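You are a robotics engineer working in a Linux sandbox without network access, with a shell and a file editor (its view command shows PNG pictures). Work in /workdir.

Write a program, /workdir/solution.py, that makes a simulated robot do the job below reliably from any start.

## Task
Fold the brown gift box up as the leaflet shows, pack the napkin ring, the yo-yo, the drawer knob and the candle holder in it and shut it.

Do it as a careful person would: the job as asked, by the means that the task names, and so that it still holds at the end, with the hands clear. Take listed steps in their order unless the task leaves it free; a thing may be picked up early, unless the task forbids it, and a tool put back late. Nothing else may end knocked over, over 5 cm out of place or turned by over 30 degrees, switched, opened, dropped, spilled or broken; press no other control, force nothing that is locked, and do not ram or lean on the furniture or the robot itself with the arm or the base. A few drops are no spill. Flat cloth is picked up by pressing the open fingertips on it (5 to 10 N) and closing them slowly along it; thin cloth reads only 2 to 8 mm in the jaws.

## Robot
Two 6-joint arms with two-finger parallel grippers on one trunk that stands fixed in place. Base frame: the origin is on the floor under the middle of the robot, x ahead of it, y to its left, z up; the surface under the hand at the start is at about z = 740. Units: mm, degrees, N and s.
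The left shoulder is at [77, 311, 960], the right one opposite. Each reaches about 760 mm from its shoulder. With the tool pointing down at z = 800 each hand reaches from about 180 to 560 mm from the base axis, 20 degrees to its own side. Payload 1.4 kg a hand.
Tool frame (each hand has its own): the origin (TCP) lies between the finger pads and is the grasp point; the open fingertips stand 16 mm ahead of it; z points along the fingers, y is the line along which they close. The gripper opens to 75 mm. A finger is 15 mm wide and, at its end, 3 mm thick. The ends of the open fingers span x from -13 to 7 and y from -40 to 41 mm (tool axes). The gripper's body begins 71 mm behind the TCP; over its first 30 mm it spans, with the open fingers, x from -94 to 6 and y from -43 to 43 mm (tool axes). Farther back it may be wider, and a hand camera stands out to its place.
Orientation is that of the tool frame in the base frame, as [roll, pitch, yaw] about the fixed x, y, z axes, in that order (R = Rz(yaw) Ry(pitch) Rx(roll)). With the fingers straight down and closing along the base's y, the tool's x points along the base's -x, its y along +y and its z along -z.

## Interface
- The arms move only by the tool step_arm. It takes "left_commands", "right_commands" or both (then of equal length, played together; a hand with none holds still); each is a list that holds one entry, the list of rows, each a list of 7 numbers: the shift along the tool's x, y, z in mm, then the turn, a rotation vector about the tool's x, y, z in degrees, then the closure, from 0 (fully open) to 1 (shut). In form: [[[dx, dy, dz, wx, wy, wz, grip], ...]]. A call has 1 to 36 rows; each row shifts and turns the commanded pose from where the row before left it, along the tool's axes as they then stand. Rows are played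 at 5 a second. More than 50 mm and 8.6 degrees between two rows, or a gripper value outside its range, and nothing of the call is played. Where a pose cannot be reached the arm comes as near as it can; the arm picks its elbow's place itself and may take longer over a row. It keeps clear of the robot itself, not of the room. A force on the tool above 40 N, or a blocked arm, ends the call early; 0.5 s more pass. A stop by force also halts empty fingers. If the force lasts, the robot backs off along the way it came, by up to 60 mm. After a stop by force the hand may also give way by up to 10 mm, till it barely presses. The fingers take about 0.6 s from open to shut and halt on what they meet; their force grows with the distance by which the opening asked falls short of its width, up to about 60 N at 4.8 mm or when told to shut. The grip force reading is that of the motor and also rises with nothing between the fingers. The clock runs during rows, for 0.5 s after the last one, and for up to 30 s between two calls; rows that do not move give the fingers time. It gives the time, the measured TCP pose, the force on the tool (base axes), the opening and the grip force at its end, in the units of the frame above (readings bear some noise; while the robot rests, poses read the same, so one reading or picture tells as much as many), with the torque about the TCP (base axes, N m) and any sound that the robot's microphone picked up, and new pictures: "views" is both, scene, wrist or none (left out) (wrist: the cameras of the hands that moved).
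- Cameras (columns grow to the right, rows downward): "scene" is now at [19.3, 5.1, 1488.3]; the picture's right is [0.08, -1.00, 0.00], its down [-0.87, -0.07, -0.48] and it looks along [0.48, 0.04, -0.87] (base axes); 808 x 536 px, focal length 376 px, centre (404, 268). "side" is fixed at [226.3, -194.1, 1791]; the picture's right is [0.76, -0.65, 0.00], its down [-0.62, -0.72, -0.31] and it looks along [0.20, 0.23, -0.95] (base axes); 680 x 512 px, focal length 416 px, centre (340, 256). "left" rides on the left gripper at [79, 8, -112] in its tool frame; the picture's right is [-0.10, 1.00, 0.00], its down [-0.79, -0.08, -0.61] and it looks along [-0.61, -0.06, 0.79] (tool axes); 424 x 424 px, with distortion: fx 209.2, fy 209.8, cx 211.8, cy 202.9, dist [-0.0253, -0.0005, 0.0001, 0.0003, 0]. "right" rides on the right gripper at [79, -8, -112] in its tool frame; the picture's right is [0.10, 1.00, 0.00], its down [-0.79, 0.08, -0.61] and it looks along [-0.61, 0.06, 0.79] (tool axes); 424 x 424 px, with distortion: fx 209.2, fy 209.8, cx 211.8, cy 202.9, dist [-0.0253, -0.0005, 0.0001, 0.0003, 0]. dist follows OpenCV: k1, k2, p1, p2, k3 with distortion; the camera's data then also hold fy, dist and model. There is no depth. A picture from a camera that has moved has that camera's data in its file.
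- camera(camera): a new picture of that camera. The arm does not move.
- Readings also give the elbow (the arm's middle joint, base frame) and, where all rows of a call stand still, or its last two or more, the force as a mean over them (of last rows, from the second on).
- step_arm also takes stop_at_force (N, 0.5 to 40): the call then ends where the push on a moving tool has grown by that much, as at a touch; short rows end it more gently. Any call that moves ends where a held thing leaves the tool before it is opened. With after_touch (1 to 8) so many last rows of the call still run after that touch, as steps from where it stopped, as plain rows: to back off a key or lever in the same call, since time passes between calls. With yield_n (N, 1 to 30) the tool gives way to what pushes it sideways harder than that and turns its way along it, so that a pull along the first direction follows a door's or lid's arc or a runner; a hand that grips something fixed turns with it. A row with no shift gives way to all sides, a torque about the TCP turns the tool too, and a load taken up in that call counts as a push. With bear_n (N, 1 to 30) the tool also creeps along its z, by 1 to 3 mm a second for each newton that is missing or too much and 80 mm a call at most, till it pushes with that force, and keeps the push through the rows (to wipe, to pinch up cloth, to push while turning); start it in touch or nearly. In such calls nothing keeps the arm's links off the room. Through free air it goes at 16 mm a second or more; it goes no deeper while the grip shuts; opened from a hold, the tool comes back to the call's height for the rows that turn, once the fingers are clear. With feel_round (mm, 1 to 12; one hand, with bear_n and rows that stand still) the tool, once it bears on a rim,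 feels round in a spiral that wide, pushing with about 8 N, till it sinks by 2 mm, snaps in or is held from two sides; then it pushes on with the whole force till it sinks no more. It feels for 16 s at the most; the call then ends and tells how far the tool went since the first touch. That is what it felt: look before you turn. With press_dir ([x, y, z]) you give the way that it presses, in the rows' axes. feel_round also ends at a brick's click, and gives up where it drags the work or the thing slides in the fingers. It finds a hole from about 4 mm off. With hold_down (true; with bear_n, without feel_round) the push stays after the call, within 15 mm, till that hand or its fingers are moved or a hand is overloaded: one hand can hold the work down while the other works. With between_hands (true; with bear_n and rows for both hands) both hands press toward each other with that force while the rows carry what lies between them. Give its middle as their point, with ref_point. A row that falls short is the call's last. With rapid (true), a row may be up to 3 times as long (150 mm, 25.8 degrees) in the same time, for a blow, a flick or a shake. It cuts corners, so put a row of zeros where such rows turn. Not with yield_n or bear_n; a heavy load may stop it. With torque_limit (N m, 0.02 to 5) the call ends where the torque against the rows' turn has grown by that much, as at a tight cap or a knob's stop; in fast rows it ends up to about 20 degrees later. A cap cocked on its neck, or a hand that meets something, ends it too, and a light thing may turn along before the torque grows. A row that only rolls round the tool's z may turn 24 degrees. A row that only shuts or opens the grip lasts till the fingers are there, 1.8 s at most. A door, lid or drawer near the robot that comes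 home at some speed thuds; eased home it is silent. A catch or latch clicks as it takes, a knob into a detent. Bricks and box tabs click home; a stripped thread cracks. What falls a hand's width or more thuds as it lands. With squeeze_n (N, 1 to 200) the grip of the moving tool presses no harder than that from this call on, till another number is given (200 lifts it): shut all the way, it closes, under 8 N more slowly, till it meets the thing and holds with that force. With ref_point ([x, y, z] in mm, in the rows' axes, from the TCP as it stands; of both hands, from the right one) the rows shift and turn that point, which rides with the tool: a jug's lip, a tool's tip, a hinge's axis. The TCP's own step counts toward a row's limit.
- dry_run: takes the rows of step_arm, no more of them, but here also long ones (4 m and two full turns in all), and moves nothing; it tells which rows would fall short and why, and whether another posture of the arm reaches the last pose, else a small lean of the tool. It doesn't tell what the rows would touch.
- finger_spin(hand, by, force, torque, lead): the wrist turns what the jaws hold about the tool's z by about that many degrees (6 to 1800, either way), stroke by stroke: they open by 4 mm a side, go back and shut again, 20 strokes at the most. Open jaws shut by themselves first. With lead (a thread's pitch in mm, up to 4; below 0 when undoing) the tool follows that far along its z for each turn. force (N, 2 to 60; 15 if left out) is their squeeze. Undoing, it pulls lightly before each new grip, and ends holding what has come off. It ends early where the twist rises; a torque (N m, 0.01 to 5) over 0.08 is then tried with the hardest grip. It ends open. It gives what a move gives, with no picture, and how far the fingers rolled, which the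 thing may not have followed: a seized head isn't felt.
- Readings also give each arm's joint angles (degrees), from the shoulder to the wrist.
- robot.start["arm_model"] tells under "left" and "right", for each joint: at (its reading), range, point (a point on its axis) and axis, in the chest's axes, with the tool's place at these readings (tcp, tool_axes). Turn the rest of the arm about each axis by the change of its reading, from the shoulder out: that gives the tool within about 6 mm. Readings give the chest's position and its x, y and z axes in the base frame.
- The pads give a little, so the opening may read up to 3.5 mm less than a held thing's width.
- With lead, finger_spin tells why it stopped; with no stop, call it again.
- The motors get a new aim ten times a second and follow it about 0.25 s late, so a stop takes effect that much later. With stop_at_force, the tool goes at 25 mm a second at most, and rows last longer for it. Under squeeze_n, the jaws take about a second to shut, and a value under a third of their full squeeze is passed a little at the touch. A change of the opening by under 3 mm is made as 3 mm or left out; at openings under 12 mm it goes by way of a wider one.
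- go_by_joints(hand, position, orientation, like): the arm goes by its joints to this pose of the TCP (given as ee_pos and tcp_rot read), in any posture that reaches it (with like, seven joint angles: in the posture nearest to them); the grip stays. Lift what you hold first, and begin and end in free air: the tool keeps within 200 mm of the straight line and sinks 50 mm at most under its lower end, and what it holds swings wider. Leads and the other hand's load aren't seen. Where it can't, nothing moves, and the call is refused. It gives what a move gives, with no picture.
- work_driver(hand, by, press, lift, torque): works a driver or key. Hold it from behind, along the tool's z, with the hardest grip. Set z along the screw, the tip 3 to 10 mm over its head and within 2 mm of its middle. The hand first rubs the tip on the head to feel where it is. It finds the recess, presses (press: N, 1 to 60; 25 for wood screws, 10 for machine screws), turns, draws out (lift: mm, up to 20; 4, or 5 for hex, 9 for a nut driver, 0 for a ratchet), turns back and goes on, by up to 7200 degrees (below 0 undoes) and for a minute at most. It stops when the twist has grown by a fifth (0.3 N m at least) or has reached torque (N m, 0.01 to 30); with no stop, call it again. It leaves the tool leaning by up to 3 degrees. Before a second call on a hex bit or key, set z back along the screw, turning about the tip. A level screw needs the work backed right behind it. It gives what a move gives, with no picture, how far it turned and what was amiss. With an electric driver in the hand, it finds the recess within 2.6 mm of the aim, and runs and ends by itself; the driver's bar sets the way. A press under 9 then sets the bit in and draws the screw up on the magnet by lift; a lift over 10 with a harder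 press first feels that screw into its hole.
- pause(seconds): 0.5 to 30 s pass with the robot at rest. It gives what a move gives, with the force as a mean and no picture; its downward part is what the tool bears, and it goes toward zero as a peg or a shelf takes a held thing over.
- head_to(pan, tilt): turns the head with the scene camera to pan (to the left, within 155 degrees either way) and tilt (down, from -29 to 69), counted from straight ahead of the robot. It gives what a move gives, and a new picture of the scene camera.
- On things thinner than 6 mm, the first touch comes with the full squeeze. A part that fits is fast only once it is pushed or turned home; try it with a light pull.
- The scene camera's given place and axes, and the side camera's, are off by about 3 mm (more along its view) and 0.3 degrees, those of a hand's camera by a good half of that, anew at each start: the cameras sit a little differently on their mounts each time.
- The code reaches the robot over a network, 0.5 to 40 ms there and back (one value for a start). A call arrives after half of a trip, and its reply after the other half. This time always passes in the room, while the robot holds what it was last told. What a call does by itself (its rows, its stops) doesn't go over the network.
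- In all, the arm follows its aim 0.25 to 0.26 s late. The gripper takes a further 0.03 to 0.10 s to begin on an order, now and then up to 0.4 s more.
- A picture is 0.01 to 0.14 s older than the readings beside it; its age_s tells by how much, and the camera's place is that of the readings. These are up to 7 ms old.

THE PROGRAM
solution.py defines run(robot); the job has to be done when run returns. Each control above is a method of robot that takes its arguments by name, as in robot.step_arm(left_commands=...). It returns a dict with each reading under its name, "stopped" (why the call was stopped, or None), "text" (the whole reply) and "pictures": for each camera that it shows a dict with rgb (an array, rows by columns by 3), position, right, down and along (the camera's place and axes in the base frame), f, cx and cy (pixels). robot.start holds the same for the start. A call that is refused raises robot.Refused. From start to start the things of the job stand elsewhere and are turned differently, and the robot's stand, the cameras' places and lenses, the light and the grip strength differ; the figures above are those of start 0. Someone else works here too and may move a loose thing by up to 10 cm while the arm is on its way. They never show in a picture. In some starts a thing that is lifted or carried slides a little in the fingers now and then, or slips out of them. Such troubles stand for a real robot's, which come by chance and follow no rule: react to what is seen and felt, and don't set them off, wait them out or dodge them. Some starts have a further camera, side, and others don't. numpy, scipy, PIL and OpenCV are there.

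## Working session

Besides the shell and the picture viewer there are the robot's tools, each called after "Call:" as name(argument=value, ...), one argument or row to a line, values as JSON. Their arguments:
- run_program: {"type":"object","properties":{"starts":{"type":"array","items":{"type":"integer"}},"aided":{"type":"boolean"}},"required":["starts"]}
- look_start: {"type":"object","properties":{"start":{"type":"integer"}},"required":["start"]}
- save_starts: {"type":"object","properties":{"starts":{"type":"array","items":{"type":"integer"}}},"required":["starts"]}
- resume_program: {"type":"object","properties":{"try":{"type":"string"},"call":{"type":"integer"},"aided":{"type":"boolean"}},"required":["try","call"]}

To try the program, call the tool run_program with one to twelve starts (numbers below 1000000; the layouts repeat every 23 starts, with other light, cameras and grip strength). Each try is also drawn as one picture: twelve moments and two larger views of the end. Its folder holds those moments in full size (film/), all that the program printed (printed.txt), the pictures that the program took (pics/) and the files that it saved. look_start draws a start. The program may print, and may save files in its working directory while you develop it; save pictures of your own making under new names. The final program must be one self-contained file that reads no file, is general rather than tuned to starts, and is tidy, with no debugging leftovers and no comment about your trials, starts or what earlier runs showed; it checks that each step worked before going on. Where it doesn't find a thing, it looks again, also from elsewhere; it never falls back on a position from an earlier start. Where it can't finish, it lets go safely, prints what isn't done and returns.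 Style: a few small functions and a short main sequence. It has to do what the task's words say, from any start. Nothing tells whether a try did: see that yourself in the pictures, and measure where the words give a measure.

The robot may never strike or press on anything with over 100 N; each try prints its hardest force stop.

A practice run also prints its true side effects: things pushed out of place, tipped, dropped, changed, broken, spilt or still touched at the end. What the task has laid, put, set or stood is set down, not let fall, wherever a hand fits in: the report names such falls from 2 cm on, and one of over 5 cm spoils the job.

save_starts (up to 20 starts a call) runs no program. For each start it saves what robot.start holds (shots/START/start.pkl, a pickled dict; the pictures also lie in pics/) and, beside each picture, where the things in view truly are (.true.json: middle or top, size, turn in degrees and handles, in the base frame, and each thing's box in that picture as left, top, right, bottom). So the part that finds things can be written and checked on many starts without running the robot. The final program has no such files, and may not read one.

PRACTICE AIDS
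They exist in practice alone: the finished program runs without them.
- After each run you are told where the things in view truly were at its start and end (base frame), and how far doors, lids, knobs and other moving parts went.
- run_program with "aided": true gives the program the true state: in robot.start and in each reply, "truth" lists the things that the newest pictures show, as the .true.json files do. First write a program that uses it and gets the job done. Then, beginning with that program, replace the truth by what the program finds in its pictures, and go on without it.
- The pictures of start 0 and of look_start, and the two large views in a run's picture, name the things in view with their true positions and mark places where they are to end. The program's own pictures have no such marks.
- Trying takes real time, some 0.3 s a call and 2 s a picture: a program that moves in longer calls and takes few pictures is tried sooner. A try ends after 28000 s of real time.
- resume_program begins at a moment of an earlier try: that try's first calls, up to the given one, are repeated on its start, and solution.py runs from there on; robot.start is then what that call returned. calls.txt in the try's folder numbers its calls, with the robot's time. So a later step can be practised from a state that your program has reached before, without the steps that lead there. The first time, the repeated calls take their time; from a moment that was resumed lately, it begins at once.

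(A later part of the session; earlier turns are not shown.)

```bash
cd /workdir && cat src/a_core.py
```

```text
"""Fold a mailer box from its flat blank, pack four things in it and shut it.

Millimetres, degrees and newtons throughout. The box's own frame has its origin under the
middle of the floor, y toward the lid and z up.
"""
from collections import namedtuple
from functools import lru_cache

import cv2
import numpy as np
from scipy.optimize import least_squares
from scipy.spatial.transform import Rotation


class Failed(Exception):
    """A step did not work and could not be put right."""


# ---------------------------------------------------------------- geometry

TABLE = 740.0
X, Y, Z = np.eye(3)
SIDE = {"left": 1, "right": -1}
OTHER = {"left": "right", "right": "left"}


def cs(angle):
    return np.array([np.cos(np.radians(angle)), np.sin(np.radians(angle))])


def azimuth(v):
    return np.degrees(np.arctan2(v[1], v[0]))


def wrap(angle):
    return (angle + 180) % 360 - 180


def rot(axis, angle):
    (x, y, z), (c, s) = axis, cs(angle)
    return c * np.eye(3) + s * np.array([[0, -z, y], [z, 0, -x], [-y, x, 0]]) + (1 - c) * np.outer(axis, axis)


def rotvec(R):
    return Rotation.from_matrix(R).as_rotvec(degrees=True)


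def matrix(v):
    return Rotation.from_rotvec(v, degrees=True).as_matrix()


def tool(heading, toward=0, tilt=0):
    """The tool pointing down with its camera toward one azimuth, then leant toward another."""
    return rot(np.r_[cs(toward + 90), 0], tilt) @ rot(Z, heading) @ np.diag([1.0, -1, -1])


TIP = np.array([0, 0, 16.0])

# The point `tip` of the tool is at `at`, the jaws are `gap` apart and the tool exerts `push`.
Way = namedtuple("Way", "at R gap push tip", defaults=(0, np.zeros(3), TIP))


class Frame:
    """A frame on the table; a mirrored one turns the right hand's moves into the left hand's."""

    def __init__(self, x, y, yaw, mirror=1):
        self.origin, self.yaw, self.mirror = np.array([x, y, TABLE]), yaw, mirror
        self.R = rot(Z, yaw) * (1, mirror, 1)

    def at(self, x, y, z=0):
        return self.origin + self.R @ (x, y, z)

    def local(self, point):
        return (point - self.origin) @ self.R

    def sub(self, x, y, yaw=0, mirror=1):
        return Frame(*self.at(x, y)[:2], self.yaw + self.mirror * yaw, self.mirror * mirror)

    def side(self, hand):
        """This frame, with its x toward the given hand."""
        return self if hand == "right" else self.sub(0, 0, 180, -1)

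    def way(self, at, R, gap=0, push=(0, 0, 0), tip=TIP):
        flip = (1, self.mirror, 1)
        return Way(self.at(*at), self.R @ R * flip, gap, self.R @ push, np.multiply(tip, flip))


# ---------------------------------------------------------------- the arms

JOINT_RANGE = np.array([[-148, -88, 14, -88, 2, -118], [173, 118, 175, 88, 178, 118]])
STIFFNESS = np.array([80, 80, 80, 17, 15, 15.0])  # N m / rad
FRICTION = np.array([0.3, 1.2, 0.95, 0.55, 0.7, 0.58])  # how far a joint trails its aim
BACKLASH = np.array([0.25, 0.1, 0, 0.25, 0.2, 0.35])
FLEX = 0.12  # share of a joint's yielding that its reading does not show
HULL = np.array([(88, 0, -120, 30), (-84, 48, -61, 32), (-84, -48, -61, 32), (-19, 28, -47, 55), (-19, -28, -47, 55),
                 (-45, 0, -160, 50), (0, 0, 0, 42)])  # balls round the gripper
BODY = (147, 850)  # the robot's base lies behind this x and below this z


def forward(hand, q):
    s = SIDE[hand]
    R = rot(Z, -s * q[0])
    p = np.array([60, 300 * s, 960]) + R @ (20, 0, 0)
    for bend, link in ((q[1], (0, 0, 264)), (q[2] - 90, (245, 0, 60)), (q[3], (74, 0, 0))):
        R = R @ rot(Y, bend)
        p = p + R @ link
    R = R @ rot(Z, s * (q[4] - 90)) @ rot(X, -s * q[5])
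    return p + R @ (166.3, 0, -44), R @ rot(Y, 90)


def inverse(hand, p, R):
    s = SIDE[hand]
    wrist = p - R @ (44, 0, 166.3) - (60, 300 * s, 960)
    L = rot(Z, -azimuth(wrist)) @ R
    swing, pitch = np.degrees(np.arcsin(L[1, 2])), azimuth((L[0, 2], -L[2, 2]))
    M = (rot(Y, pitch) @ rot(Z, swing)).T @ L
    reach = np.array([np.hypot(*wrist[:2]) - 20, wrist[2]]) - 74 * cs(-pitch)
    a, b, c = 264, np.hypot(245, 60), np.hypot(*reach)
    shoulder, elbow = np.degrees(np.arccos(np.clip(
        [(a * a + c * c - b * b) / (2 * a * c), (a * a + b * b - c * c) / (2 * a * b)], -1, 1)))
    q2, q3 = 90 - azimuth(reach) - shoulder, 180 + azimuth((245, 60)) - elbow
    return np.array([-s * azimuth(wrist), q2, q3, pitch + 90 - q2 - q3, 90 + s * swing,
                     -s * azimuth((-M[2, 0], M[1, 0]))])


def sag(q):
    """How far the joints bend under the arm's weight beyond what they read."""
    upper, fore, wrist = cs(q[1])[1], cs(q[1] + q[2] - 103.8)[0], cs(q[1] + q[2] + q[3] - 90)[0]
    return np.array([0, 0.5 * upper + 0.35 * fore + 0.1 * wrist, 0.3 * fore + 0.09 * wrist, 0.7 * wrist, 0, 0])


def yielding(hand, q, way):
    """How far each joint's aim must lead for the tool to exert way.push."""
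    if not way.push.any():
        return np.zeros(6)
    points = np.array([p + R @ way.tip for p, R in (forward(hand, q + d) for d in np.eye(7, 6) * 0.01)])
    return np.degrees((points[:6] - points[6]) @ way.push / 1000 / np.radians(0.01) / STIFFNESS)


class Arm:
    """Turns true poses of one tool into rows that allow for the joints' offsets, friction and softness."""

    def __init__(self, hand, reading):
        self.hand, self.offset, self.height, self.views = hand, np.zeros(6), 0.0, []
        self.sense = np.zeros(6)
        self.read(reading)
        self.restart(self.width)

    def read(self, reading):
        R = Rotation.from_euler("xyz", reading[self.hand + "_tcp_rot"], degrees=True).as_matrix()
        self.q = inverse(self.hand, np.array(reading[self.hand + "_ee_pos"]), R)
        self.width = reading[self.hand + "_gripper_width"]

    def restart(self, gap):
        """Go on from where the arm is read, which is now its aim."""
        self.aim, self.lead = self.q, np.zeros(6)
        self.settle()
        self.way = Way(self.point(), self.pose()[1], gap)

    def bent(self):
        """The true joint angles, but for their offsets."""
        return self.q + sag(self.q) - BACKLASH * self.sense - FLEX * self.lead

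    def pose(self):
        p, R = forward(self.hand, self.bent() + self.offset)
        return p + self.height * Z, R

    def point(self, tip=TIP):
        p, R = self.pose()
        return p + R @ tip

    def error(self):
        return self.point(self.way.tip) - self.way.at

    def joints(self, way):
        q = inverse(self.hand, way.at - way.R @ way.tip - self.height * Z, way.R) - self.offset
        return q - sag(q)

    def room(self, ways):
        """The least room, in degrees or halves of a millimetre, that the ways leave to the arm's limits."""
        least = 90
        for way in ways:
            q = self.joints(way)
            for q in (q, q + yielding(self.hand, q, way)):
                p, R = forward(self.hand, q)
                body = (np.hypot(*np.maximum((p + HULL[:, :3] @ R.T)[:, ::2] - BODY, 0).T) - HULL[:, 3]).min()
                least = min(least, *(q - JOINT_RANGE[0] - (0, 0, 8, 0, 0, 0)), *(JOINT_RANGE[1] - q), body / 2)
        return least

    def choose(self, plan, options):
        """The first option whose ways plan(option) are well within reach, else the one that comes nearest."""
        return max(options, key=lambda option: min(self.room(plan(option)), 10))

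    def settle(self):
        """Let the next move begin from where the freely hanging arm has come to rest."""
        self.goal = self.q - BACKLASH * self.sense

    def rows(self, way):
        q = self.joints(way)
        self.sense = np.clip(self.sense + (q - self.goal) / 0.15, -1, 1)
        self.goal, self.way, self.lead = q, way, yielding(self.hand, q, way)
        p0, R0 = forward(self.hand, self.aim)
        q = q + (1 + FLEX) * self.lead + (FRICTION + BACKLASH) * self.sense
        self.aim = np.clip(q, JOINT_RANGE[0] + 1, JOINT_RANGE[1] - 1)
        p1, R1 = forward(self.hand, self.aim)
        shift, turn = p1 - p0, rotvec(R0.T @ R1)
        n = int(max(np.linalg.norm(shift) / 49, np.linalg.norm(turn) / 8.4)) + 1
        grip = float(np.clip(1 - way.gap / 75, 0, 1))
        return [[*map(float, shift @ R0 @ matrix(turn * k / n) / n), *map(float, turn / n), grip] for k in range(n)]

    def steps(self, ways, speed):
        """The ways cut into steps of one row each."""
        last, out = self.way, []
        for way in ways:
            start, turn = last.at + last.R @ (way.tip - last.tip), rotvec(last.R.T @ way.R)
            n = int(max(np.linalg.norm(way.at - start) / speed, np.linalg.norm(turn) / min(speed / 2.5, 7),
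                        np.linalg.norm(way.push - last.push) / 3)) + 1
            out += [Way(start + (way.at - start) * u, last.R @ matrix(turn * u), way.gap,
                        last.push + (way.push - last.push) * u, way.tip) for u in np.arange(1, n + 1) / n]
            last = way
        return out


class Hands:
    """Moves the two arms along ways."""

    def __init__(self, robot):
        self.robot, self.arm = robot, {hand: Arm(hand, robot.start) for hand in SIDE}
        self.heard, self.lost = "", set()

    def read(self, reply):
        self.heard += reply["text"]
        for arm in self.arm.values():
            arm.read(reply)

    def play(self, ways, speed=35, wait=2, **limits):
        """Take one hand or both along their ways, at so many millimetres a row."""
        rows = {hand: [row for step in self.arm[hand].steps(ways[hand], speed) for row in self.arm[hand].rows(step)]
                for hand in ways}
        count = max(map(len, rows.values())) + wait
        for each in rows.values():
            each += [[0] * 6 + each[-1][6:]] * (count - len(each))
        for k in range(0, count, 36):
            reply = self.robot.step_arm(**{hand + "_commands": [rows[hand][k:k + 36]] for hand in rows}, **limits)
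            self.read(reply)
            if reply["stopped"] or "out of reach" in reply["text"]:
                for hand in SIDE if reply["stopped"] else rows:
                    self.arm[hand].restart(self.arm[hand].way.gap)
                    self.lost.add(hand)
                raise Failed("an arm was stopped")

    def move(self, hand, ways, speed=35, wait=2, **limits):
        self.play({hand: ways}, speed, wait, **limits)

    def hover(self, hand, way, speed=35):
        """Go to a way in free air, exactly."""
        arm = self.arm[hand]
        self.move(hand, [way], speed)
        if np.linalg.norm(arm.error()) > 2:
            arm.settle()
            self.move(hand, [way])

    def touch(self, hand, way, force):
        """Come down on a surface and press on it; this tells the tool's true height."""
        arm, pressing = self.arm[hand], way._replace(push=-force * Z)
        self.move(hand, [way._replace(at=way.at - 2 * Z), pressing._replace(at=way.at - 2 * Z)], 8)
        error = way.at[2] - arm.point(way.tip)[2]
        if abs(error) > 12:
            raise Failed(f"the {hand} hand did not come down where it should")
        arm.height += error
        arm.way, arm.goal = pressing, arm.joints(way)

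    def crank(self, hand, path, start, end, force, most):
        """Follow path(angle, force) round a hinge, pushing as much harder as it takes to keep up."""
        arm, angle = self.arm[hand], start
        for _ in range(25):
            way = arm.way
            lag = -arm.error() @ way.push / max(np.linalg.norm(way.push), 0.1)
            waiting = lag > 2.5 and force < most
            if angle == end and not waiting:
                break
            force = np.clip(force + 0.2 * lag, 1, most)
            angles = [angle] if waiting else np.minimum(angle + np.array([5, 10, 15]), end)
            self.move(hand, [path(a, force) for a in angles], 5, wait=1)
            angle = angles[-1]
        return force

    def steer(self, ways, most=8):
        """Follow the ways against a load, adding to their push whatever it takes to stay on them."""
        extra = {hand: np.zeros(3) for hand in ways}
        for step in zip(*ways.values()):
            for _ in range(4):
                self.play({hand: [way._replace(push=way.push + extra[hand])] for hand, way in zip(ways, step)}, 5, 1)
                for hand in ways:
                    extra[hand] -= 0.18 * self.arm[hand].error()
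                    extra[hand] *= most / max(np.linalg.norm(extra[hand]), most)
                if all(np.linalg.norm(self.arm[hand].error()) < 3 for hand in ways):
                    break

    def bear(self, hand, way, force):
        """Set a fingertip down on a narrow place and press on it."""
        self.travel(hand, way._replace(at=way.at + 20 * Z), 100)
        self.steer({hand: [way._replace(at=way.at + 6 * Z), way._replace(push=-6 * Z)]})
        self.move(hand, [way._replace(push=-force * Z)])

    def rise(self, hand, height=75):
        """Stop pushing and go straight up to a height above the table."""
        arm = self.arm[hand]
        free = arm.way._replace(push=np.zeros(3))
        if free.at[2] < TABLE + height - 1 or arm.way.push.any():
            self.move(hand, [free, free._replace(at=np.r_[free.at[:2], max(TABLE + height, free.at[2])])], 15)

    def travel(self, hand, way, height=75):
        """Go up, over to above the way, and down to it."""
        self.rise(hand, height)
        if way.at[2] < TABLE + height:
            self.move(hand, [way._replace(at=np.r_[way.at[:2], TABLE + height])], wait=0)
        self.hover(hand, way, 20)

    def withdraw(self, hand, height=75):
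        """Leave the work to the other hand and the cameras."""
        arm = self.arm[hand]
        away = Way(np.array([310, 420 * SIDE[hand], TABLE + 180]), tool(180), arm.way.gap)
        if np.linalg.norm(arm.way.at - away.at) > 1:
            self.rise(hand, height)
            self.move(hand, [away])
        if hand in self.lost:
            p, R = forward(hand, arm.aim)
            self.read(self.robot.go_by_joints(hand=hand, position=p.tolist(),
                                              orientation=Rotation.from_matrix(R).as_euler("xyz", degrees=True).tolist()))
            self.lost.remove(hand)
```

```bash
cd /workdir && cat src/b_eye.py
```

```text
# ---------------------------------------------------------------- the cameras

HALF_OUTLINE = [(70.5, 256.7), (82, 220), (87, 220), (87, 212.7), (124, 198.7), (124, 153.5), (121, 146.7),
                (113, 131.7), (100, 117.7), (95, 113.7), (95, 111.7), (125, 111.7), (135, 93), (135, 58.2),
                (136.5, 58.2), (136.5, -58.2), (135, -58.2), (135, -96.5), (125.5, -116.3), (95, -116.3),
                (95, -106.5), (88.3, -106.5), (88.3, -113.5), (85.7, -155.3), (67, -155.3), (66, -158.6),
                (35, -158.6), (34, -155.3)]
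OUTLINE = np.array(HALF_OUTLINE + [(-x, y) for x, y in HALF_OUTLINE[::-1]])
MOUNT = {hand: (np.array([79.2, 7.7 * s, -112.1]), rot(Z, 90 + 5.58 * s) @ rot(X, -37.78)) for hand, s in SIDE.items()}


def band(near, far, near_width, far_width):
    return [(near_width, near), (far_width, far), (-far_width, far), (-near_width, near)][::1 if far > near else -1]


# Each panel's parent and its corners, anticlockwise from one end of its hinge to the other.
PANELS = {"floor": (None, band(-61.5, 61.5, 91.5, 91.5)),
          "front wall": ("floor", band(-61.5, -106.5, 93, 93)),
          "wall top": ("front wall", band(-106.5, -113.5, 88.3, 88.3)),
          "inner wall": ("wall top", band(-113.5, -156, 88.3, 85.7)),
          "back wall": ("floor", band(61.5, 106.5, 93, 93)),
          "lid": ("back wall", band(106.5, 220, 87, 87)),
          "flap": ("lid", band(220, 256.7, 82, 70.5))}
PANELS.update({f"{hand} {name}": (parent.format(hand), [(-s * x, y) for x, y in corners[::-s]])
               for hand, s in SIDE.items() for name, parent, corners in (
    ("side", "floor", [(91.5, -58.2), (136.5, -58.2), (136.5, 58.2), (91.5, 58.2)]),
    ("back ear", "{} side", [(135, 58.2), (135, 93), (125, 111.7), (95, 111.7), (95, 58.2)]),
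    ("front ear", "{} side", [(95, -58.2), (95, -116.3), (125.5, -116.3), (135, -96.5), (135, -58.2)]),
    ("wing", "lid", [(87, 111), (100, 117.7), (113, 131.7), (124, 153.5), (124, 198.7), (87, 212.7)]))})


@lru_cache(4096)
def slab(name, *angles):
    """The corners of both faces of a panel, its own hinge and those of its parents being at these angles."""
    points = np.array([(x, y, z) for x, y in PANELS[name][1] for z in (0, 3.0)])
    for angle in angles:
        name, corners = PANELS[name]
        a, b = np.array([(*corners[0], 1.5), (*corners[-1], 1.5)])
        points = a + (points - a) @ rot((a - b) / np.linalg.norm(a - b), -angle)
    return points


def chain(name, folds):
    return (folds[name], *chain(PANELS[name][0], folds)) if PANELS[name][0] else ()


def ramp(value, low, high):
    return np.clip((value - low) / (high - low), 0, 1)


def border(polygon, step=4):
    """Points along the longer edges of a clockwise polygon, and the outward normals there."""
    points, normals = [], []
    for a, b in zip(polygon, np.roll(polygon, -1, 0)):
        length = np.linalg.norm(b - a)
        if length >= 9:
            t = (b - a) / length
            for d in np.linspace(2.5, length - 2.5, max(2, int(length / step))):
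                points.append([*(a + d * t), 0])
                normals.append([-t[1], t[0], 0])
    return np.array(points), np.array(normals)


class Picture:
    def __init__(self, data):
        self.data, self.position = data, np.array(data["position"], float)
        self.axes = Rotation.from_matrix(np.c_[data["right"], data["down"], data["along"]]).as_matrix()
        rgb = cv2.GaussianBlur(data["rgb"].astype("f4"), (0, 0), 0.7) + 4
        self.tan = np.log(rgb[..., 1] / rgb[..., 2]) + 0.25 * np.log(rgb[..., 1])
        self.colour = np.log(rgb) @ np.array([[1, 0, 0], [-1, 1, 1], [0, -1, 0]], "f4")  # red, yellow, light
        self.dark = cv2.dilate((rgb.max(2) < 70).astype("u1"), np.ones((5, 5)))

    def mount(self, hand, q):
        """Place the camera on a hand whose true joint angles are q."""
        p, R = forward(hand, q)
        self.position, self.axes = p + R @ MOUNT[hand][0], R @ MOUNT[hand][1]
        return self

    def project(self, points):
        c, d = self.data, (points - self.position) @ self.axes
        xy = d[..., :2] / np.maximum(d[..., 2:], 1)
        r2 = np.minimum((xy * xy).sum(-1, keepdims=True), 4)
        k1, k2 = c.get("dist", (0, 0))[:2]
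        return xy * (1 + r2 * (k1 + r2 * k2)) * (c["f"], c.get("fy", c["f"])) + (c["cx"], c["cy"])

    def outline(self, box, reach):
        """Points of the flat blank's rim, the pixels where the rim is seen near them, and its normals there."""
        points, normals = border(OUTLINE)
        points, normals = points @ box.R.T + box.origin, normals @ box.R.T
        points[:, 2] += 3 * (((self.position - points) * normals).sum(1) < 0)
        uv = self.project(points)
        n = (self.project(points + np.cross(normals, Z)) - uv)[:, ::-1] * (-1, 1)
        n *= (np.sign(((self.project(points + normals) - uv) * n).sum(1)) / np.linalg.norm(n, axis=1))[:, None]
        offsets = np.arange(-reach - 1, reach + 1.01, 0.25)
        grid = (uv[:, None] + offsets[:, None] * n[:, None] - 0.5).astype("f4")
        profile = cv2.remap(self.tan, grid, None, cv2.INTER_LINEAR)
        fall = profile[:, :-8] - profile[:, 8:]
        fall[cv2.remap(self.dark, grid, None, cv2.INTER_NEAREST, borderValue=1)[:, 4:-4] > 0] = 0
        seen = fall.max(1) > 0.08
        return points[seen], (uv + offsets[4:-4][fall.argmax(1), None] * n)[seen], n[seen]

    def misfit(self, points, pixels, normals):
        return ((self.project(points) - pixels) * normals).sum(1)


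def calibrate(arm, picture, box):
    """Refine the arm's joint offsets by one more picture that its hand took of the flat blank."""
    q, tries = arm.bent(), []
    for guess in [(0,) * 6] if arm.views else [(0,) * 6, (0, 1, -2, 3, 0, 0), (0, -1, 2, -2, 0, 0)]:
        offset = arm.offset + guess
        for reach in (30, 20, 12, 8, 5, 3, 3):
            rim = picture.mount(arm.hand, q + offset).outline(box, reach)
            fit = least_squares(lambda o: np.r_[picture.mount(arm.hand, q + o).misfit(*rim), o / 3], offset,
                                loss="cauchy", f_scale=max(0.5, reach / 5), max_nfev=10)
            offset = fit.x
        tries.append(((abs(fit.fun) < 0.7).sum(), offset, rim))
    matched, offset, rim = max(tries, key=lambda each: each[0])
    if matched > 60:
        arm.views.append((picture, q, rim))
        arm.offset = least_squares(
            lambda o: np.concatenate([p.mount(arm.hand, q + o).misfit(*rim) for p, q, rim in arm.views] + [o / 2]),
            offset, loss="soft_l1", f_scale=2).x
        arm.way = Way(arm.point(), arm.pose()[1], arm.way.gap)
    return matched


class TopView:
    """A picture redrawn as a map of a level plane, one pixel a millimetre, in colours relative to the table's."""

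    def __init__(self, picture, low, high, height):
        self.low, self.eye, self.height = np.array(low, float), picture.position, TABLE + height
        x, y = np.meshgrid(np.arange(low[0], high[0]), np.arange(low[1], high[1]))
        pixels = picture.project(np.dstack([x, y, np.full(x.shape, self.height)])).astype("f4") - 0.5
        colour = cv2.remap(picture.colour, pixels, None, cv2.INTER_LINEAR)
        sample = colour[::5, ::5][colour[::5, ::5, 2] > 3.9]
        counts, edges = np.histogram(sample[:, 0] + sample[:, 1], 100, (0, 1))
        usual = edges[np.convolve(counts, np.hanning(9), "same").argmax()]
        self.colour = colour - np.median(sample[abs(sample[:, 0] + sample[:, 1] - usual) < 0.06], 0)
        self.warm = self.colour[..., 0] + self.colour[..., 1]
        self.grey = np.maximum(ramp(-self.warm, 0.1, 0.2), colour[..., 2] < 1)

    def pixels(self, points):
        share = (self.eye[2] - self.height) / (self.eye[2] - points[..., 2:])
        return self.eye[:2] + (points - self.eye)[..., :2] * share - self.low

    def draw(self, box, folds):
        """The box as it would be seen: 1 on its panels and 2 along their edges."""
        canvas = np.zeros(self.warm.shape, "u1")
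        for points in sorted((slab(name, *chain(name, folds)) for name in PANELS), key=lambda p: p[:, 2].mean()):
            hull = cv2.convexHull((8 * self.pixels(box.origin + points @ box.R.T)).astype("i4"))
            cv2.fillConvexPoly(canvas, hull, 1, shift=3)
            cv2.polylines(canvas, [hull], True, 2, shift=3)
        return canvas


class BoxView(TopView):
    """Finds the box by the card's colour and the edges of its panels."""

    def __init__(self, picture):
        super().__init__(picture, (80, -560), (880, 480), 3)
        contrast = np.clip(np.median(self.warm[self.warm > 0.14]), 0.16, 0.35)
        self.card = ((ramp(self.warm, 0, contrast) - 0.5) * (1 - 0.8 * self.grey)).astype("f4")
        light = self.colour[..., 2]
        lines = cv2.GaussianBlur(np.hypot(cv2.Sobel(light, -1, 1, 0), cv2.Sobel(light, -1, 0, 1)), (0, 0), 1.2)
        self.lines = ramp(lines - cv2.blur(lines, (17, 17)), -0.1, 0.15) - 0.45

    def score(self, box, folds):
        canvas = self.draw(box, folds)
        x, y, w, h = cv2.boundingRect(canvas)
        part = np.s_[y:y + h, x:x + w]
        return self.card[part][canvas[part] > 0].sum() + 2 * self.lines[part][canvas[part] > 1].sum()

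    def agreement(self, box, folds):
        """The share of the box's outline that has card just inside it and none just outside."""
        shape = np.minimum(self.draw(box, folds), 1)
        inside, outside = (cv2.distanceTransform(s, cv2.DIST_L2, 3) for s in (shape, 1 - shape))
        inside, outside = self.card[abs(inside - 5) < 1], self.card[abs(outside - 5) < 1]
        return min(np.r_[inside[abs(inside) > 0.11] > 0, 0].mean(), np.r_[outside < 0.1, 0].mean())

    def search(self, folds, near, yaws):
        """The pose anywhere on the table at which the box covers the most card."""
        small, found = cv2.resize(self.card, None, fx=0.25, fy=0.25, interpolation=cv2.INTER_AREA), []
        for yaw in yaws:
            shape = np.minimum(self.draw(Frame(*near, yaw), folds), 1)[2::4, 2::4]
            x, y, w, h = cv2.boundingRect(shape)
            match = cv2.matchTemplate(np.pad(small, 20), shape[y:y + h, x:x + w].astype("f4"), cv2.TM_CCORR)
            _, best, _, corner = cv2.minMaxLoc(match)
            found.append((best, *(near + 4 * (np.array(corner) - (x + 20, y + 20))), yaw))
        return Frame(*max(found)[1:])

    def settle(self, box, folds, steps):
        """The best pose near the given one."""
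        best = self.score(box, folds)
        for step in steps:
            for _ in range(12):
                moves = [box.sub(*(d * step * np.array(axis))) for axis in np.diag([1, 1, 0.4]) for d in (1, -1)]
                scores = [self.score(move, folds) for move in moves]
                if max(scores) <= best:
                    break
                best, box = max(scores), moves[np.argmax(scores)]
        return box

    def fit(self, box, expected, free):
        """The best pose near the given one, and the best angles of the free hinges."""
        folds = dict(expected)
        for span, stride, steps in ((120, 5, (6, 3)), (120, 4, (2, 1)), (4, 1, (1, 0.5))):
            for name in free:
                angles = [a for a in folds[name] + np.arange(-span, span + 1, stride) if -5 <= a <= 125]
                folds[name] = max(angles, key=lambda a: self.score(box, {**folds, name: a}) - 0.3 * abs(a - expected[name]))
            box = self.settle(box, folds, steps)
        return box, folds
```

```bash
cd /workdir && cat src/c_task.py
```

```text
# ---------------------------------------------------------------- the job

FOLDING_POSE, ROLLING_POSE = Frame(373, -97, -96), Frame(455, -115, -103)
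WING_POSE, PACKING_POSE = Frame(310, -60, -86), Frame(340, -5, -180)
PARKING = {"left": [(420, 290), (345, 290), (420, 370), (345, 370)],
           "right": [(430, -440), (350, -440), (505, -440), (280, -440)]}
PLACES = {"candle holder": (47, -14, -58), "yo-yo": (-47, 10, 0), "napkin ring": (14, 30, -5), "drawer knob": (-7, -21, -46)}
WALL, HALF_WIDTH, HALF_DEPTH = 45, 91.5, 61.5
FINGER = np.array([(x, y, -up) for up, back, half in ((0, 6, 2.5), (8, 13, 4.2), (16, 20, 6), (24, 27, 9), (32, 34, 12))
                   for x in (6, -back) for y in (half, -half)])  # the shut fingers, from their tip


def xz(v, y=0):
    return np.array([v[0], y, v[1]])


def under(angle, tilt, length, depth=11):
    """Where, out and up from its hinge, a shut fingertip holds a flap at an angle."""
    face = 103 - tilt
    if angle < face:
        return length * cs(angle) + 1.5 * cs(angle - 90) - depth * cs(face) + 2.5 * cs(face - 90) + (0, 1.5)
    return (length - depth) * cs(angle) + 4 * cs(angle - 90) + (0, 1.5)


def backed(way, distance):
    return way._replace(at=way.at - distance * way.R[:, 2])


def fingertip(gap, side=1):
    return np.array([0, side * gap / 2, 16])


class Job:
    def __init__(self, hands):
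        self.hands = hands

    def clear(self):
        """Take both hands away, the one that holds the card last, and look."""
        for hand in sorted(SIDE, key=lambda hand: self.hands.arm[hand].way.push.any()):
            self.hands.withdraw(hand)
        self.look()

    def calibrate(self):
        centre = Frame(np.clip(self.box.origin[0], 390, 410), np.clip(self.box.origin[1], -150, 80), -90)
        for hand in SIDE:
            for at, R in (((90, -80, 140), tool(-100, -30, 15)), ((100, -70, 90), tool(-70, 0, 25)),
                          ((70, -90, 70), tool(-110, -60, 5))):
                self.hands.move(hand, [centre.side(hand).way(at, R)])
                self.calibrate_by(hand)
            self.hands.withdraw(hand)

    def calibrate_by(self, hand):
        picture = Picture(self.hands.robot.camera(camera=hand)["pictures"][hand])
        return calibrate(self.hands.arm[hand], picture, self.box)

    def hold(self, hand, way, force=16):
        """Press the card down with the shut fingertips."""
        self.hands.travel(hand, way._replace(at=way.at + 20 * Z))
        self.hands.touch(hand, way, force)

    def slide(self, goal):
        """Slide and turn the flat blank to a pose, under a fingertip of each hand."""
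        for _ in range(8):
            start, shift = self.box.origin, goal.origin - self.box.origin
            turn = min((goal.yaw - self.box.yaw + 135) % 360 - 135, 50)
            if np.linalg.norm(shift) < 12 and abs(turn) < 4:
                return
            turn, ways = max(turn, -50), {}
            for hand, s in SIDE.items():
                points = [start + u * shift + rot(Z, (u - 0.5) * turn) @ (0, 112 * s, 3) for u in np.linspace(0, 1, 31)]
                R = self.hands.arm[hand].choose(lambda R: [Way(p, R) for p in points[::10]],
                           [tool(180 - s * aside, 110 * s, tilt) for aside in (0, 60, 120) for tilt in (20, 32, 45)])
                self.hold(hand, Way(points[0], R), 10)
                ways[hand] = [Way(b, R, 0, 6.5 * (b - a) / np.linalg.norm(b - a) - 10 * Z) for a, b in zip(points, points[1:])]
            self.hands.play({hand: each[:1] for hand, each in ways.items()}, 12, 0)
            self.hands.play(ways, 12)
            self.hands.steer({hand: each[-1:] for hand, each in ways.items()})
            self.clear()
        raise Failed("the blank would not slide")

    def crease_side(self, hand):
        """Start a side's fold: one hand holds it down while the other lifts the blank by its far edge."""
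        lifter, hands = OTHER[hand], self.hands
        self.hold(hand, self.box.side(hand).way((114, 0, 3), tool(-90, 0, 25)))
        hinge, span = self.box.side(lifter).sub(-HALF_WIDTH, 0), 2 * HALF_WIDTH + WALL

        def way(at, push=(0, 0)):
            return hinge.way(xz(at), tool(-90, 0, 12), 30, xz(push), fingertip(30, -1))

        def arc(angles):
            return [way((span - 3) * cs(a), -6 * cs(a)) for a in angles]

        hands.travel(lifter, way((span + 14, 20)))
        hands.touch(lifter, way((span + 12, 0)), 6)
        hands.move(lifter, [way((span, 0), (-10, -6)), way((span - 2, 0), (-8, -3))], 4)
        hands.move(lifter, arc(range(0, 46, 5)), 8)
        hands.move(lifter, arc(range(45, 9, -5)) + [way((span - 3) * cs(8), (-2, 0)), way((span + 25, 25))], 12)
        self.clear()

    def sweep(self, hand, hinge, R, length, top, force, start=20):
        """Fold a flap that stands off the table over to an angle, with a finger behind it."""
        def way(at, push=(0, 0)):
            return hinge.way(xz(at), R, 0, xz(push))

        def arc(angles, share):
            return [way(under(a, 40, length), force * np.clip(share(a), 0, 1) * cs(a + 90)) for a in angles]

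        self.hands.travel(hand, way((length + 24, 15)))
        self.hands.move(hand, [way((length + 12, 1)), way((length - 6, 1))], 10)
        force = self.hands.crank(hand, lambda a, f: way(under(a, 40, length), f * cs(a + 90)), start, top, 2, 12)
        self.hands.move(hand, arc(range(top, 70, -10), lambda a: (a - top + 50) / 50) + [way((length, 55))], 8)

    def fold_side(self, hand):
        self.hold(OTHER[hand], self.box.side(OTHER[hand]).way((10, 0, 3), tool(-90, 0, 25)))
        self.sweep(hand, self.box.side(hand).sub(HALF_WIDTH, 0), tool(-90, 0, 40), WALL, 147, 5.5)
        self.clear()

    def fold_ears(self, hand):
        self.hold(OTHER[hand], self.box.side(OTHER[hand]).way((25, 0, 3), tool(-90, 0, 25)))
        frame, lean = self.box.side(hand), rot(Y, 93 - self.angle(hand + " side"))
        self.push_ear(hand, frame, lean, rot(Y, 25) @ tool(-90, -90, 6))
        self.push_ear(hand, frame.sub(0, 0, 0, -1), lean, rot(Y, 25) @ tool(-15, -90, 8))
        self.clear()

    def push_ear(self, hand, frame, lean, R):
        """Push an ear round with a finger, low at first so that the side does not give way instead."""
        hull = FINGER @ R.T

        def way(angle, off=0, lift=0):
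            turn, share = lean @ rot(Z, angle), np.clip(angle / 85, 0, 1)
            height, ahead = 20 + 9 * share, -turn @ X
            off += 1.5 + (hull[hull @ lean @ Z < 46 - height] @ ahead).max()
            at = (HALF_WIDTH, 58.2, 1.5 + lift) + turn @ (off, 38, height)
            return frame.way(at, R, 0, np.clip(angle / 50, 0, 2.5) * ahead * (lift == 0))

        self.hands.travel(hand, way(-10, 12, 4))
        self.hands.move(hand, [way(a) for a in range(-10, 161, 10)], 6)
        self.hands.move(hand, [way(a, 2, 1) for a in range(160, 59, -20)] + [way(60, 2, 50)], 12)

    def pinch(self, hand, way, gap=36):
        """Take hold of a standing wall."""
        self.hands.travel(hand, way._replace(at=way.at - 50 * way.R[:, 2], gap=gap))
        self.hands.hover(hand, way._replace(gap=gap), 15)
        self.hands.move(hand, [way], wait=5)

    def let_go(self, hand):
        way = self.hands.arm[hand].way._replace(push=np.zeros(3))
        self.hands.move(hand, [way])
        self.hands.move(hand, [way._replace(gap=30)] * 4 + [way._replace(gap=30, at=way.at - 50 * way.R[:, 2])], 15,
                        squeeze_n=200)

    def side_grip(self, wall, y, lean):
        """The point and the tool's axes for pinching a side that stands at an angle, leant toward the front."""
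        return xz((HALF_WIDTH, 1.5) + 16 * cs(wall), y), rot(Y, 90 - wall) @ tool(-90, -90, lean)

    def hold_side(self, hand):
        """Pinch a side, set it upright and press the tray down by it."""
        frame = self.box.side(hand)
        self.pinch(hand, frame.way(*self.side_grip(self.angle(hand + " side"), 15, 9)))
        self.hands.move(hand, [frame.way(*self.side_grip(91, 15, 9), 0, -14 * Z)], 5)

    def by_a_side(self, plan, leans):
        """Pinch a side with whichever hand and lean reach best, and go along plan(side, lean)."""
        def reach(option):
            ways = plan(*option[1:])
            return min(self.hands.arm[option[0]].room([backed(ways[0], 50), *ways]), 12)

        hand, *grip = max([(hand, side, lean) for lean in leans for side in ("right", "left") for hand in (side, OTHER[side])], key=reach)
        ways = plan(*grip)
        self.pinch(hand, ways[0])
        self.hands.move(hand, ways, 6)
        self.let_go(hand)
        self.clear()

    def crease_end(self, end):
        """Start the fold of the front or back wall by tipping the tray onto it."""
        pivot = np.array([0, end * HALF_DEPTH, 0])

        def plan(side, lean):
            at, R = self.side_grip(self.angle(side + " side"), end * 25, lean)
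            return [self.box.side(side).way(pivot + rot(X, -end * a) @ (at - pivot), rot(X, -end * a) @ R, 0,
                                            -min(a / 3, 7) * Z) for a in (*range(0, 56, 7), *range(56, -1, -7))]

        self.by_a_side(plan, (40, 30, 20, 10) if end > 0 else (-22, -10, 0))

    def carry(self, place):
        """Slide the tray to a place."""
        start = self.box
        shift, turn = (place.origin - start.origin)[:2], wrap(place.yaw - start.yaw)

        def plan(side, lean):
            grip = self.side_grip(self.angle(side + " side"), 0, lean)
            return [Frame(*(start.origin[:2] + u * shift), start.yaw + u * turn).side(side).way(*grip, 0, -2 * (u > 0) * Z)
                    for u in np.linspace(0, 1, 9)]

        self.by_a_side(plan, (9, 20, 0, -10))

    def roll_front(self):
        """Raise the front wall, roll its top and the inner wall over the ears and press the tabs home."""
        hand, holder, hands = "left", "right", self.hands
        self.hold_side(holder)
        hinge = self.box.side(hand).sub(55, -HALF_DEPTH, -90)

        def way(at, tilt, gap=0, push=(0, 0)):
            return hinge.way(xz(at), rot(X, -22) @ tool(90, 0, tilt), gap, xz(push), fingertip(gap, -1))

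        def behind(wall, roll, tilt, force, gap=0):
            at = WALL * cs(wall) + 7 * cs(wall + min(0.8 * roll, 90)) + under(wall + roll, tilt, 44, 13)
            return way(at, tilt, gap, force * cs(wall + roll + 90))

        hands.travel(hand, way((112, 12), 28))
        hands.move(hand, [way((80, 12), 28)], 10)
        hands.move(hand, [behind(a, a / 6, np.interp(a, (60, 90), (28, 10)), a / 30) for a in range(25, 91, 5)], 6)
        self.peek(hand)
        hands.move(hand, [behind(90, a, np.interp(a, (15, 60), (10, 0)), 5.5, np.clip((a - 55) * 1.6, 0, 52))
                          for a in range(15, 146, 5)], 5)
        self.peek(hand)
        hands.move(hand, [way((-18, 18), 0, 20, (0, -4))], 10, wait=4)
        self.let_go(holder)
        self.press_tabs(hand, holder)
        self.clear()

    def press_tabs(self, hand, presser):
        """Bear on the wall's top while the other hand squeezes the inner wall over the slots."""
        hands, seat = self.hands, self.box.side(presser).way((55, -53, 50), tool(-90, 0, 25))
        hands.bear(presser, seat, 18)
        arm, hands.heard = hands.arm[hand], ""
        around = arm.way._replace(at=arm.way.at - arm.way.R @ (arm.way.tip - TIP), tip=TIP, push=np.zeros(3))
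        for _ in range(3):
            hands.move(hand, [around._replace(gap=8.5)], wait=6)
            hands.move(hand, [around], wait=4)
            if "click" in hands.heard:
                break
        self.let_go(hand)

    def fold_flap(self, hand, hinge, press, lean, top):
        """Fold a flap of the raised lid right over: the lid is pressed down till the flap lands on a finger."""
        def way(at, push=(0, 0)):
            return hinge.way(xz(at), rot(Y, 44) @ tool(-90, -90, lean), 0, xz(push))

        def arc(angle, force):
            return way(under(angle, 44, 37, 13), force * cs(angle + 90))

        hands = self.hands
        hands.travel(hand, way((62, 12)), 100)
        hands.move(hand, [way((50, 6)), way((29, 6))], 10)
        hands.travel(OTHER[hand], press._replace(at=press.at + 55 * Z), 100)
        hands.move(OTHER[hand], [press._replace(push=-4 * Z)], 6, wait=0)
        hands.touch(OTHER[hand], press, 16)
        force = hands.crank(hand, arc, 30, 100, 3, 12)
        if top > 100:
            force = hands.crank(hand, arc, 100, top, force, 5)
        hands.move(hand, [arc(a, force * max(a - top + 50, 0) / 50) for a in range(top, 70, -10)] + [way((37, 55))], 8)
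        hands.withdraw(hand, 100)
        hands.rise(OTHER[hand], 100)
        self.clear()

    def fold_wing(self, hand):
        press = self.box.side(OTHER[hand]).way((10, 155, 3), tool(-80, -35, 28))
        self.fold_flap(hand, self.box.side(hand).sub(87, 168), press, 18, 185)

    def fold_lid_flap(self):
        press = self.box.way((0, 150, 3), tool(0, -90, 30))
        self.fold_flap("right", self.box.sub(0, 220, 90), press, 0, 100)

    def shut(self):
        """Raise the lid, hook a finger over its flap, lead that in behind the front wall and press the lid home."""
        hands, hinge = self.hands, self.box.sub(15, HALF_DEPTH, 90)

        def behind(wall, lid):
            tilt, depth = np.interp(wall + lid, (90, 150), (40, 16)), np.interp(wall + lid, (75, 125), (22, 56))
            at = WALL * cs(wall) + under(wall + lid, tilt, 113.5, depth)
            return hinge.way(xz(at), tool(-90, 0, tilt), 0, xz(depth / 20 * cs(wall + lid + 90)))

        def astride(lid, span, push, finger):
            """One fingertip is on the lid's middle, the other is so far ahead along it and so deep under its face."""
            gap, lean = np.hypot(*span), azimuth(span)
            at = (3, WALL + 1.5) + 57 * cs(lid + 90) + 1.5 * cs(lid) + (finger > 0) * gap * cs(lid + 90 + lean)
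            return hinge.way(xz(at), tool(-90, 0, 90 - lid - lean), gap, xz(push), fingertip(gap, finger))

        def hooked(lid, flap):
            return astride(lid, (56.5, 1.5) + 21 * cs(flap) + 1.5 * cs(flap - 90), ((flap - 55) / 11, -3.5), 1)

        anchor = self.box.way((-18, -54, 50), tool(0, -85, 62))
        hands.bear("left", anchor, 20)
        self.peek("left")
        hands.travel("right", hinge.way((185, 0, 14), tool(-90, 0, 40)), 130)
        hands.move("right", [hinge.way((165, 0, 12), tool(-90, 0, 40))], 10)
        hands.move("right", [behind(a, a / 5) for a in range(20, 91, 5)], 10)
        hands.move("right", [behind(90, a) for a in range(20, 61, 5)], 5)
        hands.steer({"right": [astride(62, (73, 16), (-1, -3), -1)]})
        self.peek("left")
        hands.steer({"right": [hooked(63, a) for a in (60, 80, 100, 115)]})
        self.peek("left")
        hands.steer({"right": [hooked(a, 115) for a in (67, 71, 75)]})
        self.peek("left")
        hands.move("right", [astride(77, (70, 26), (0, -7), -1), astride(80, (74, 6), (0, -9), -1)], 4)
        self.peek("left")
        hands.move("left", [anchor, anchor._replace(at=self.box.at(-18, -95, 58))], 8)
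        self.peek("left")
        hands.steer({"right": [astride(90, (74, -10), (0, -5), -1)]})
        self.peek("left")
        hands.rise("right", 100)
        self.peek("left")
        self.clear()

    def move_thing(self, hand, name, R, goal, R_goal, height):
        """Pick a thing up, carry it at a height and set it down."""
        hands, arm = self.hands, self.hands.arm[hand]
        hands.travel(hand, Way(self.find(name) + 75 * Z, R, 75, tip=np.zeros(3)), height)
        way = arm.way._replace(at=self.find(name, hand) + 22 * Z)
        hands.hover(hand, way._replace(at=way.at + 30 * Z), 20)
        hands.hover(hand, way, 15)
        hands.move(hand, [way._replace(gap=0)], wait=5, squeeze_n=self.squeeze)
        width = arm.width
        way = way._replace(at=goal + 25 * Z, R=R_goal, gap=0)
        hands.travel(hand, way._replace(at=way.at + 30 * Z), height)
        hands.hover(hand, way, 10)
        hands.move(hand, [way._replace(at=goal + 21 * Z, push=-2 * Z)], 5)
        hands.move(hand, [arm.way._replace(push=np.zeros(3)), arm.way._replace(push=np.zeros(3), gap=width + 12)], wait=4, squeeze_n=200)
        hands.rise(hand, height)

    def park(self, name):
        """Move a thing out of the way of the folding."""
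        start = self.find(name)
        hand = "left" if start[1] > self.box.origin[1] else "right"
        if 275 < start[0] < 450 and (start[1] > 240 or start[1] < -430):
            return
        others = [self.find(other) for other in PLACES if other != name]
        goal = max((np.r_[spot, TABLE] for spot in PARKING[hand]),
                   key=lambda spot: min(72, *np.linalg.norm(spot - others, axis=1)))
        inward = azimuth((60, 300 * SIDE[hand]) - start[:2])
        R = self.hands.arm[hand].choose(lambda R: [Way(p + z * Z, R, tip=np.zeros(3)) for p in (start, goal) for z in (22, 75)],
                   [tool(180 - SIDE[hand] * turn, inward, tilt) for tilt in (0, 10, 20, 30, 40, -15) for turn in (0, 45, 90, 135)])
        self.move_thing(hand, name, R, goal, R, 75)

    def pack(self, name):
        x, y, heading = PLACES[name]
        start = self.find(name)
        hand = "left" if start[1] > self.box.origin[1] else "right"
        R = self.hands.arm[hand].choose(lambda R: [Way(start + z * Z, R, tip=np.zeros(3)) for z in (22, 130)], [tool(180 - SIDE[hand] * turn) for turn in (0, 45, 90)])
        self.move_thing(hand, name, R, self.box.at(x, y, 3), self.box.R @ tool(heading), 130 if hand == "right" else 90)
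        self.clear()
```

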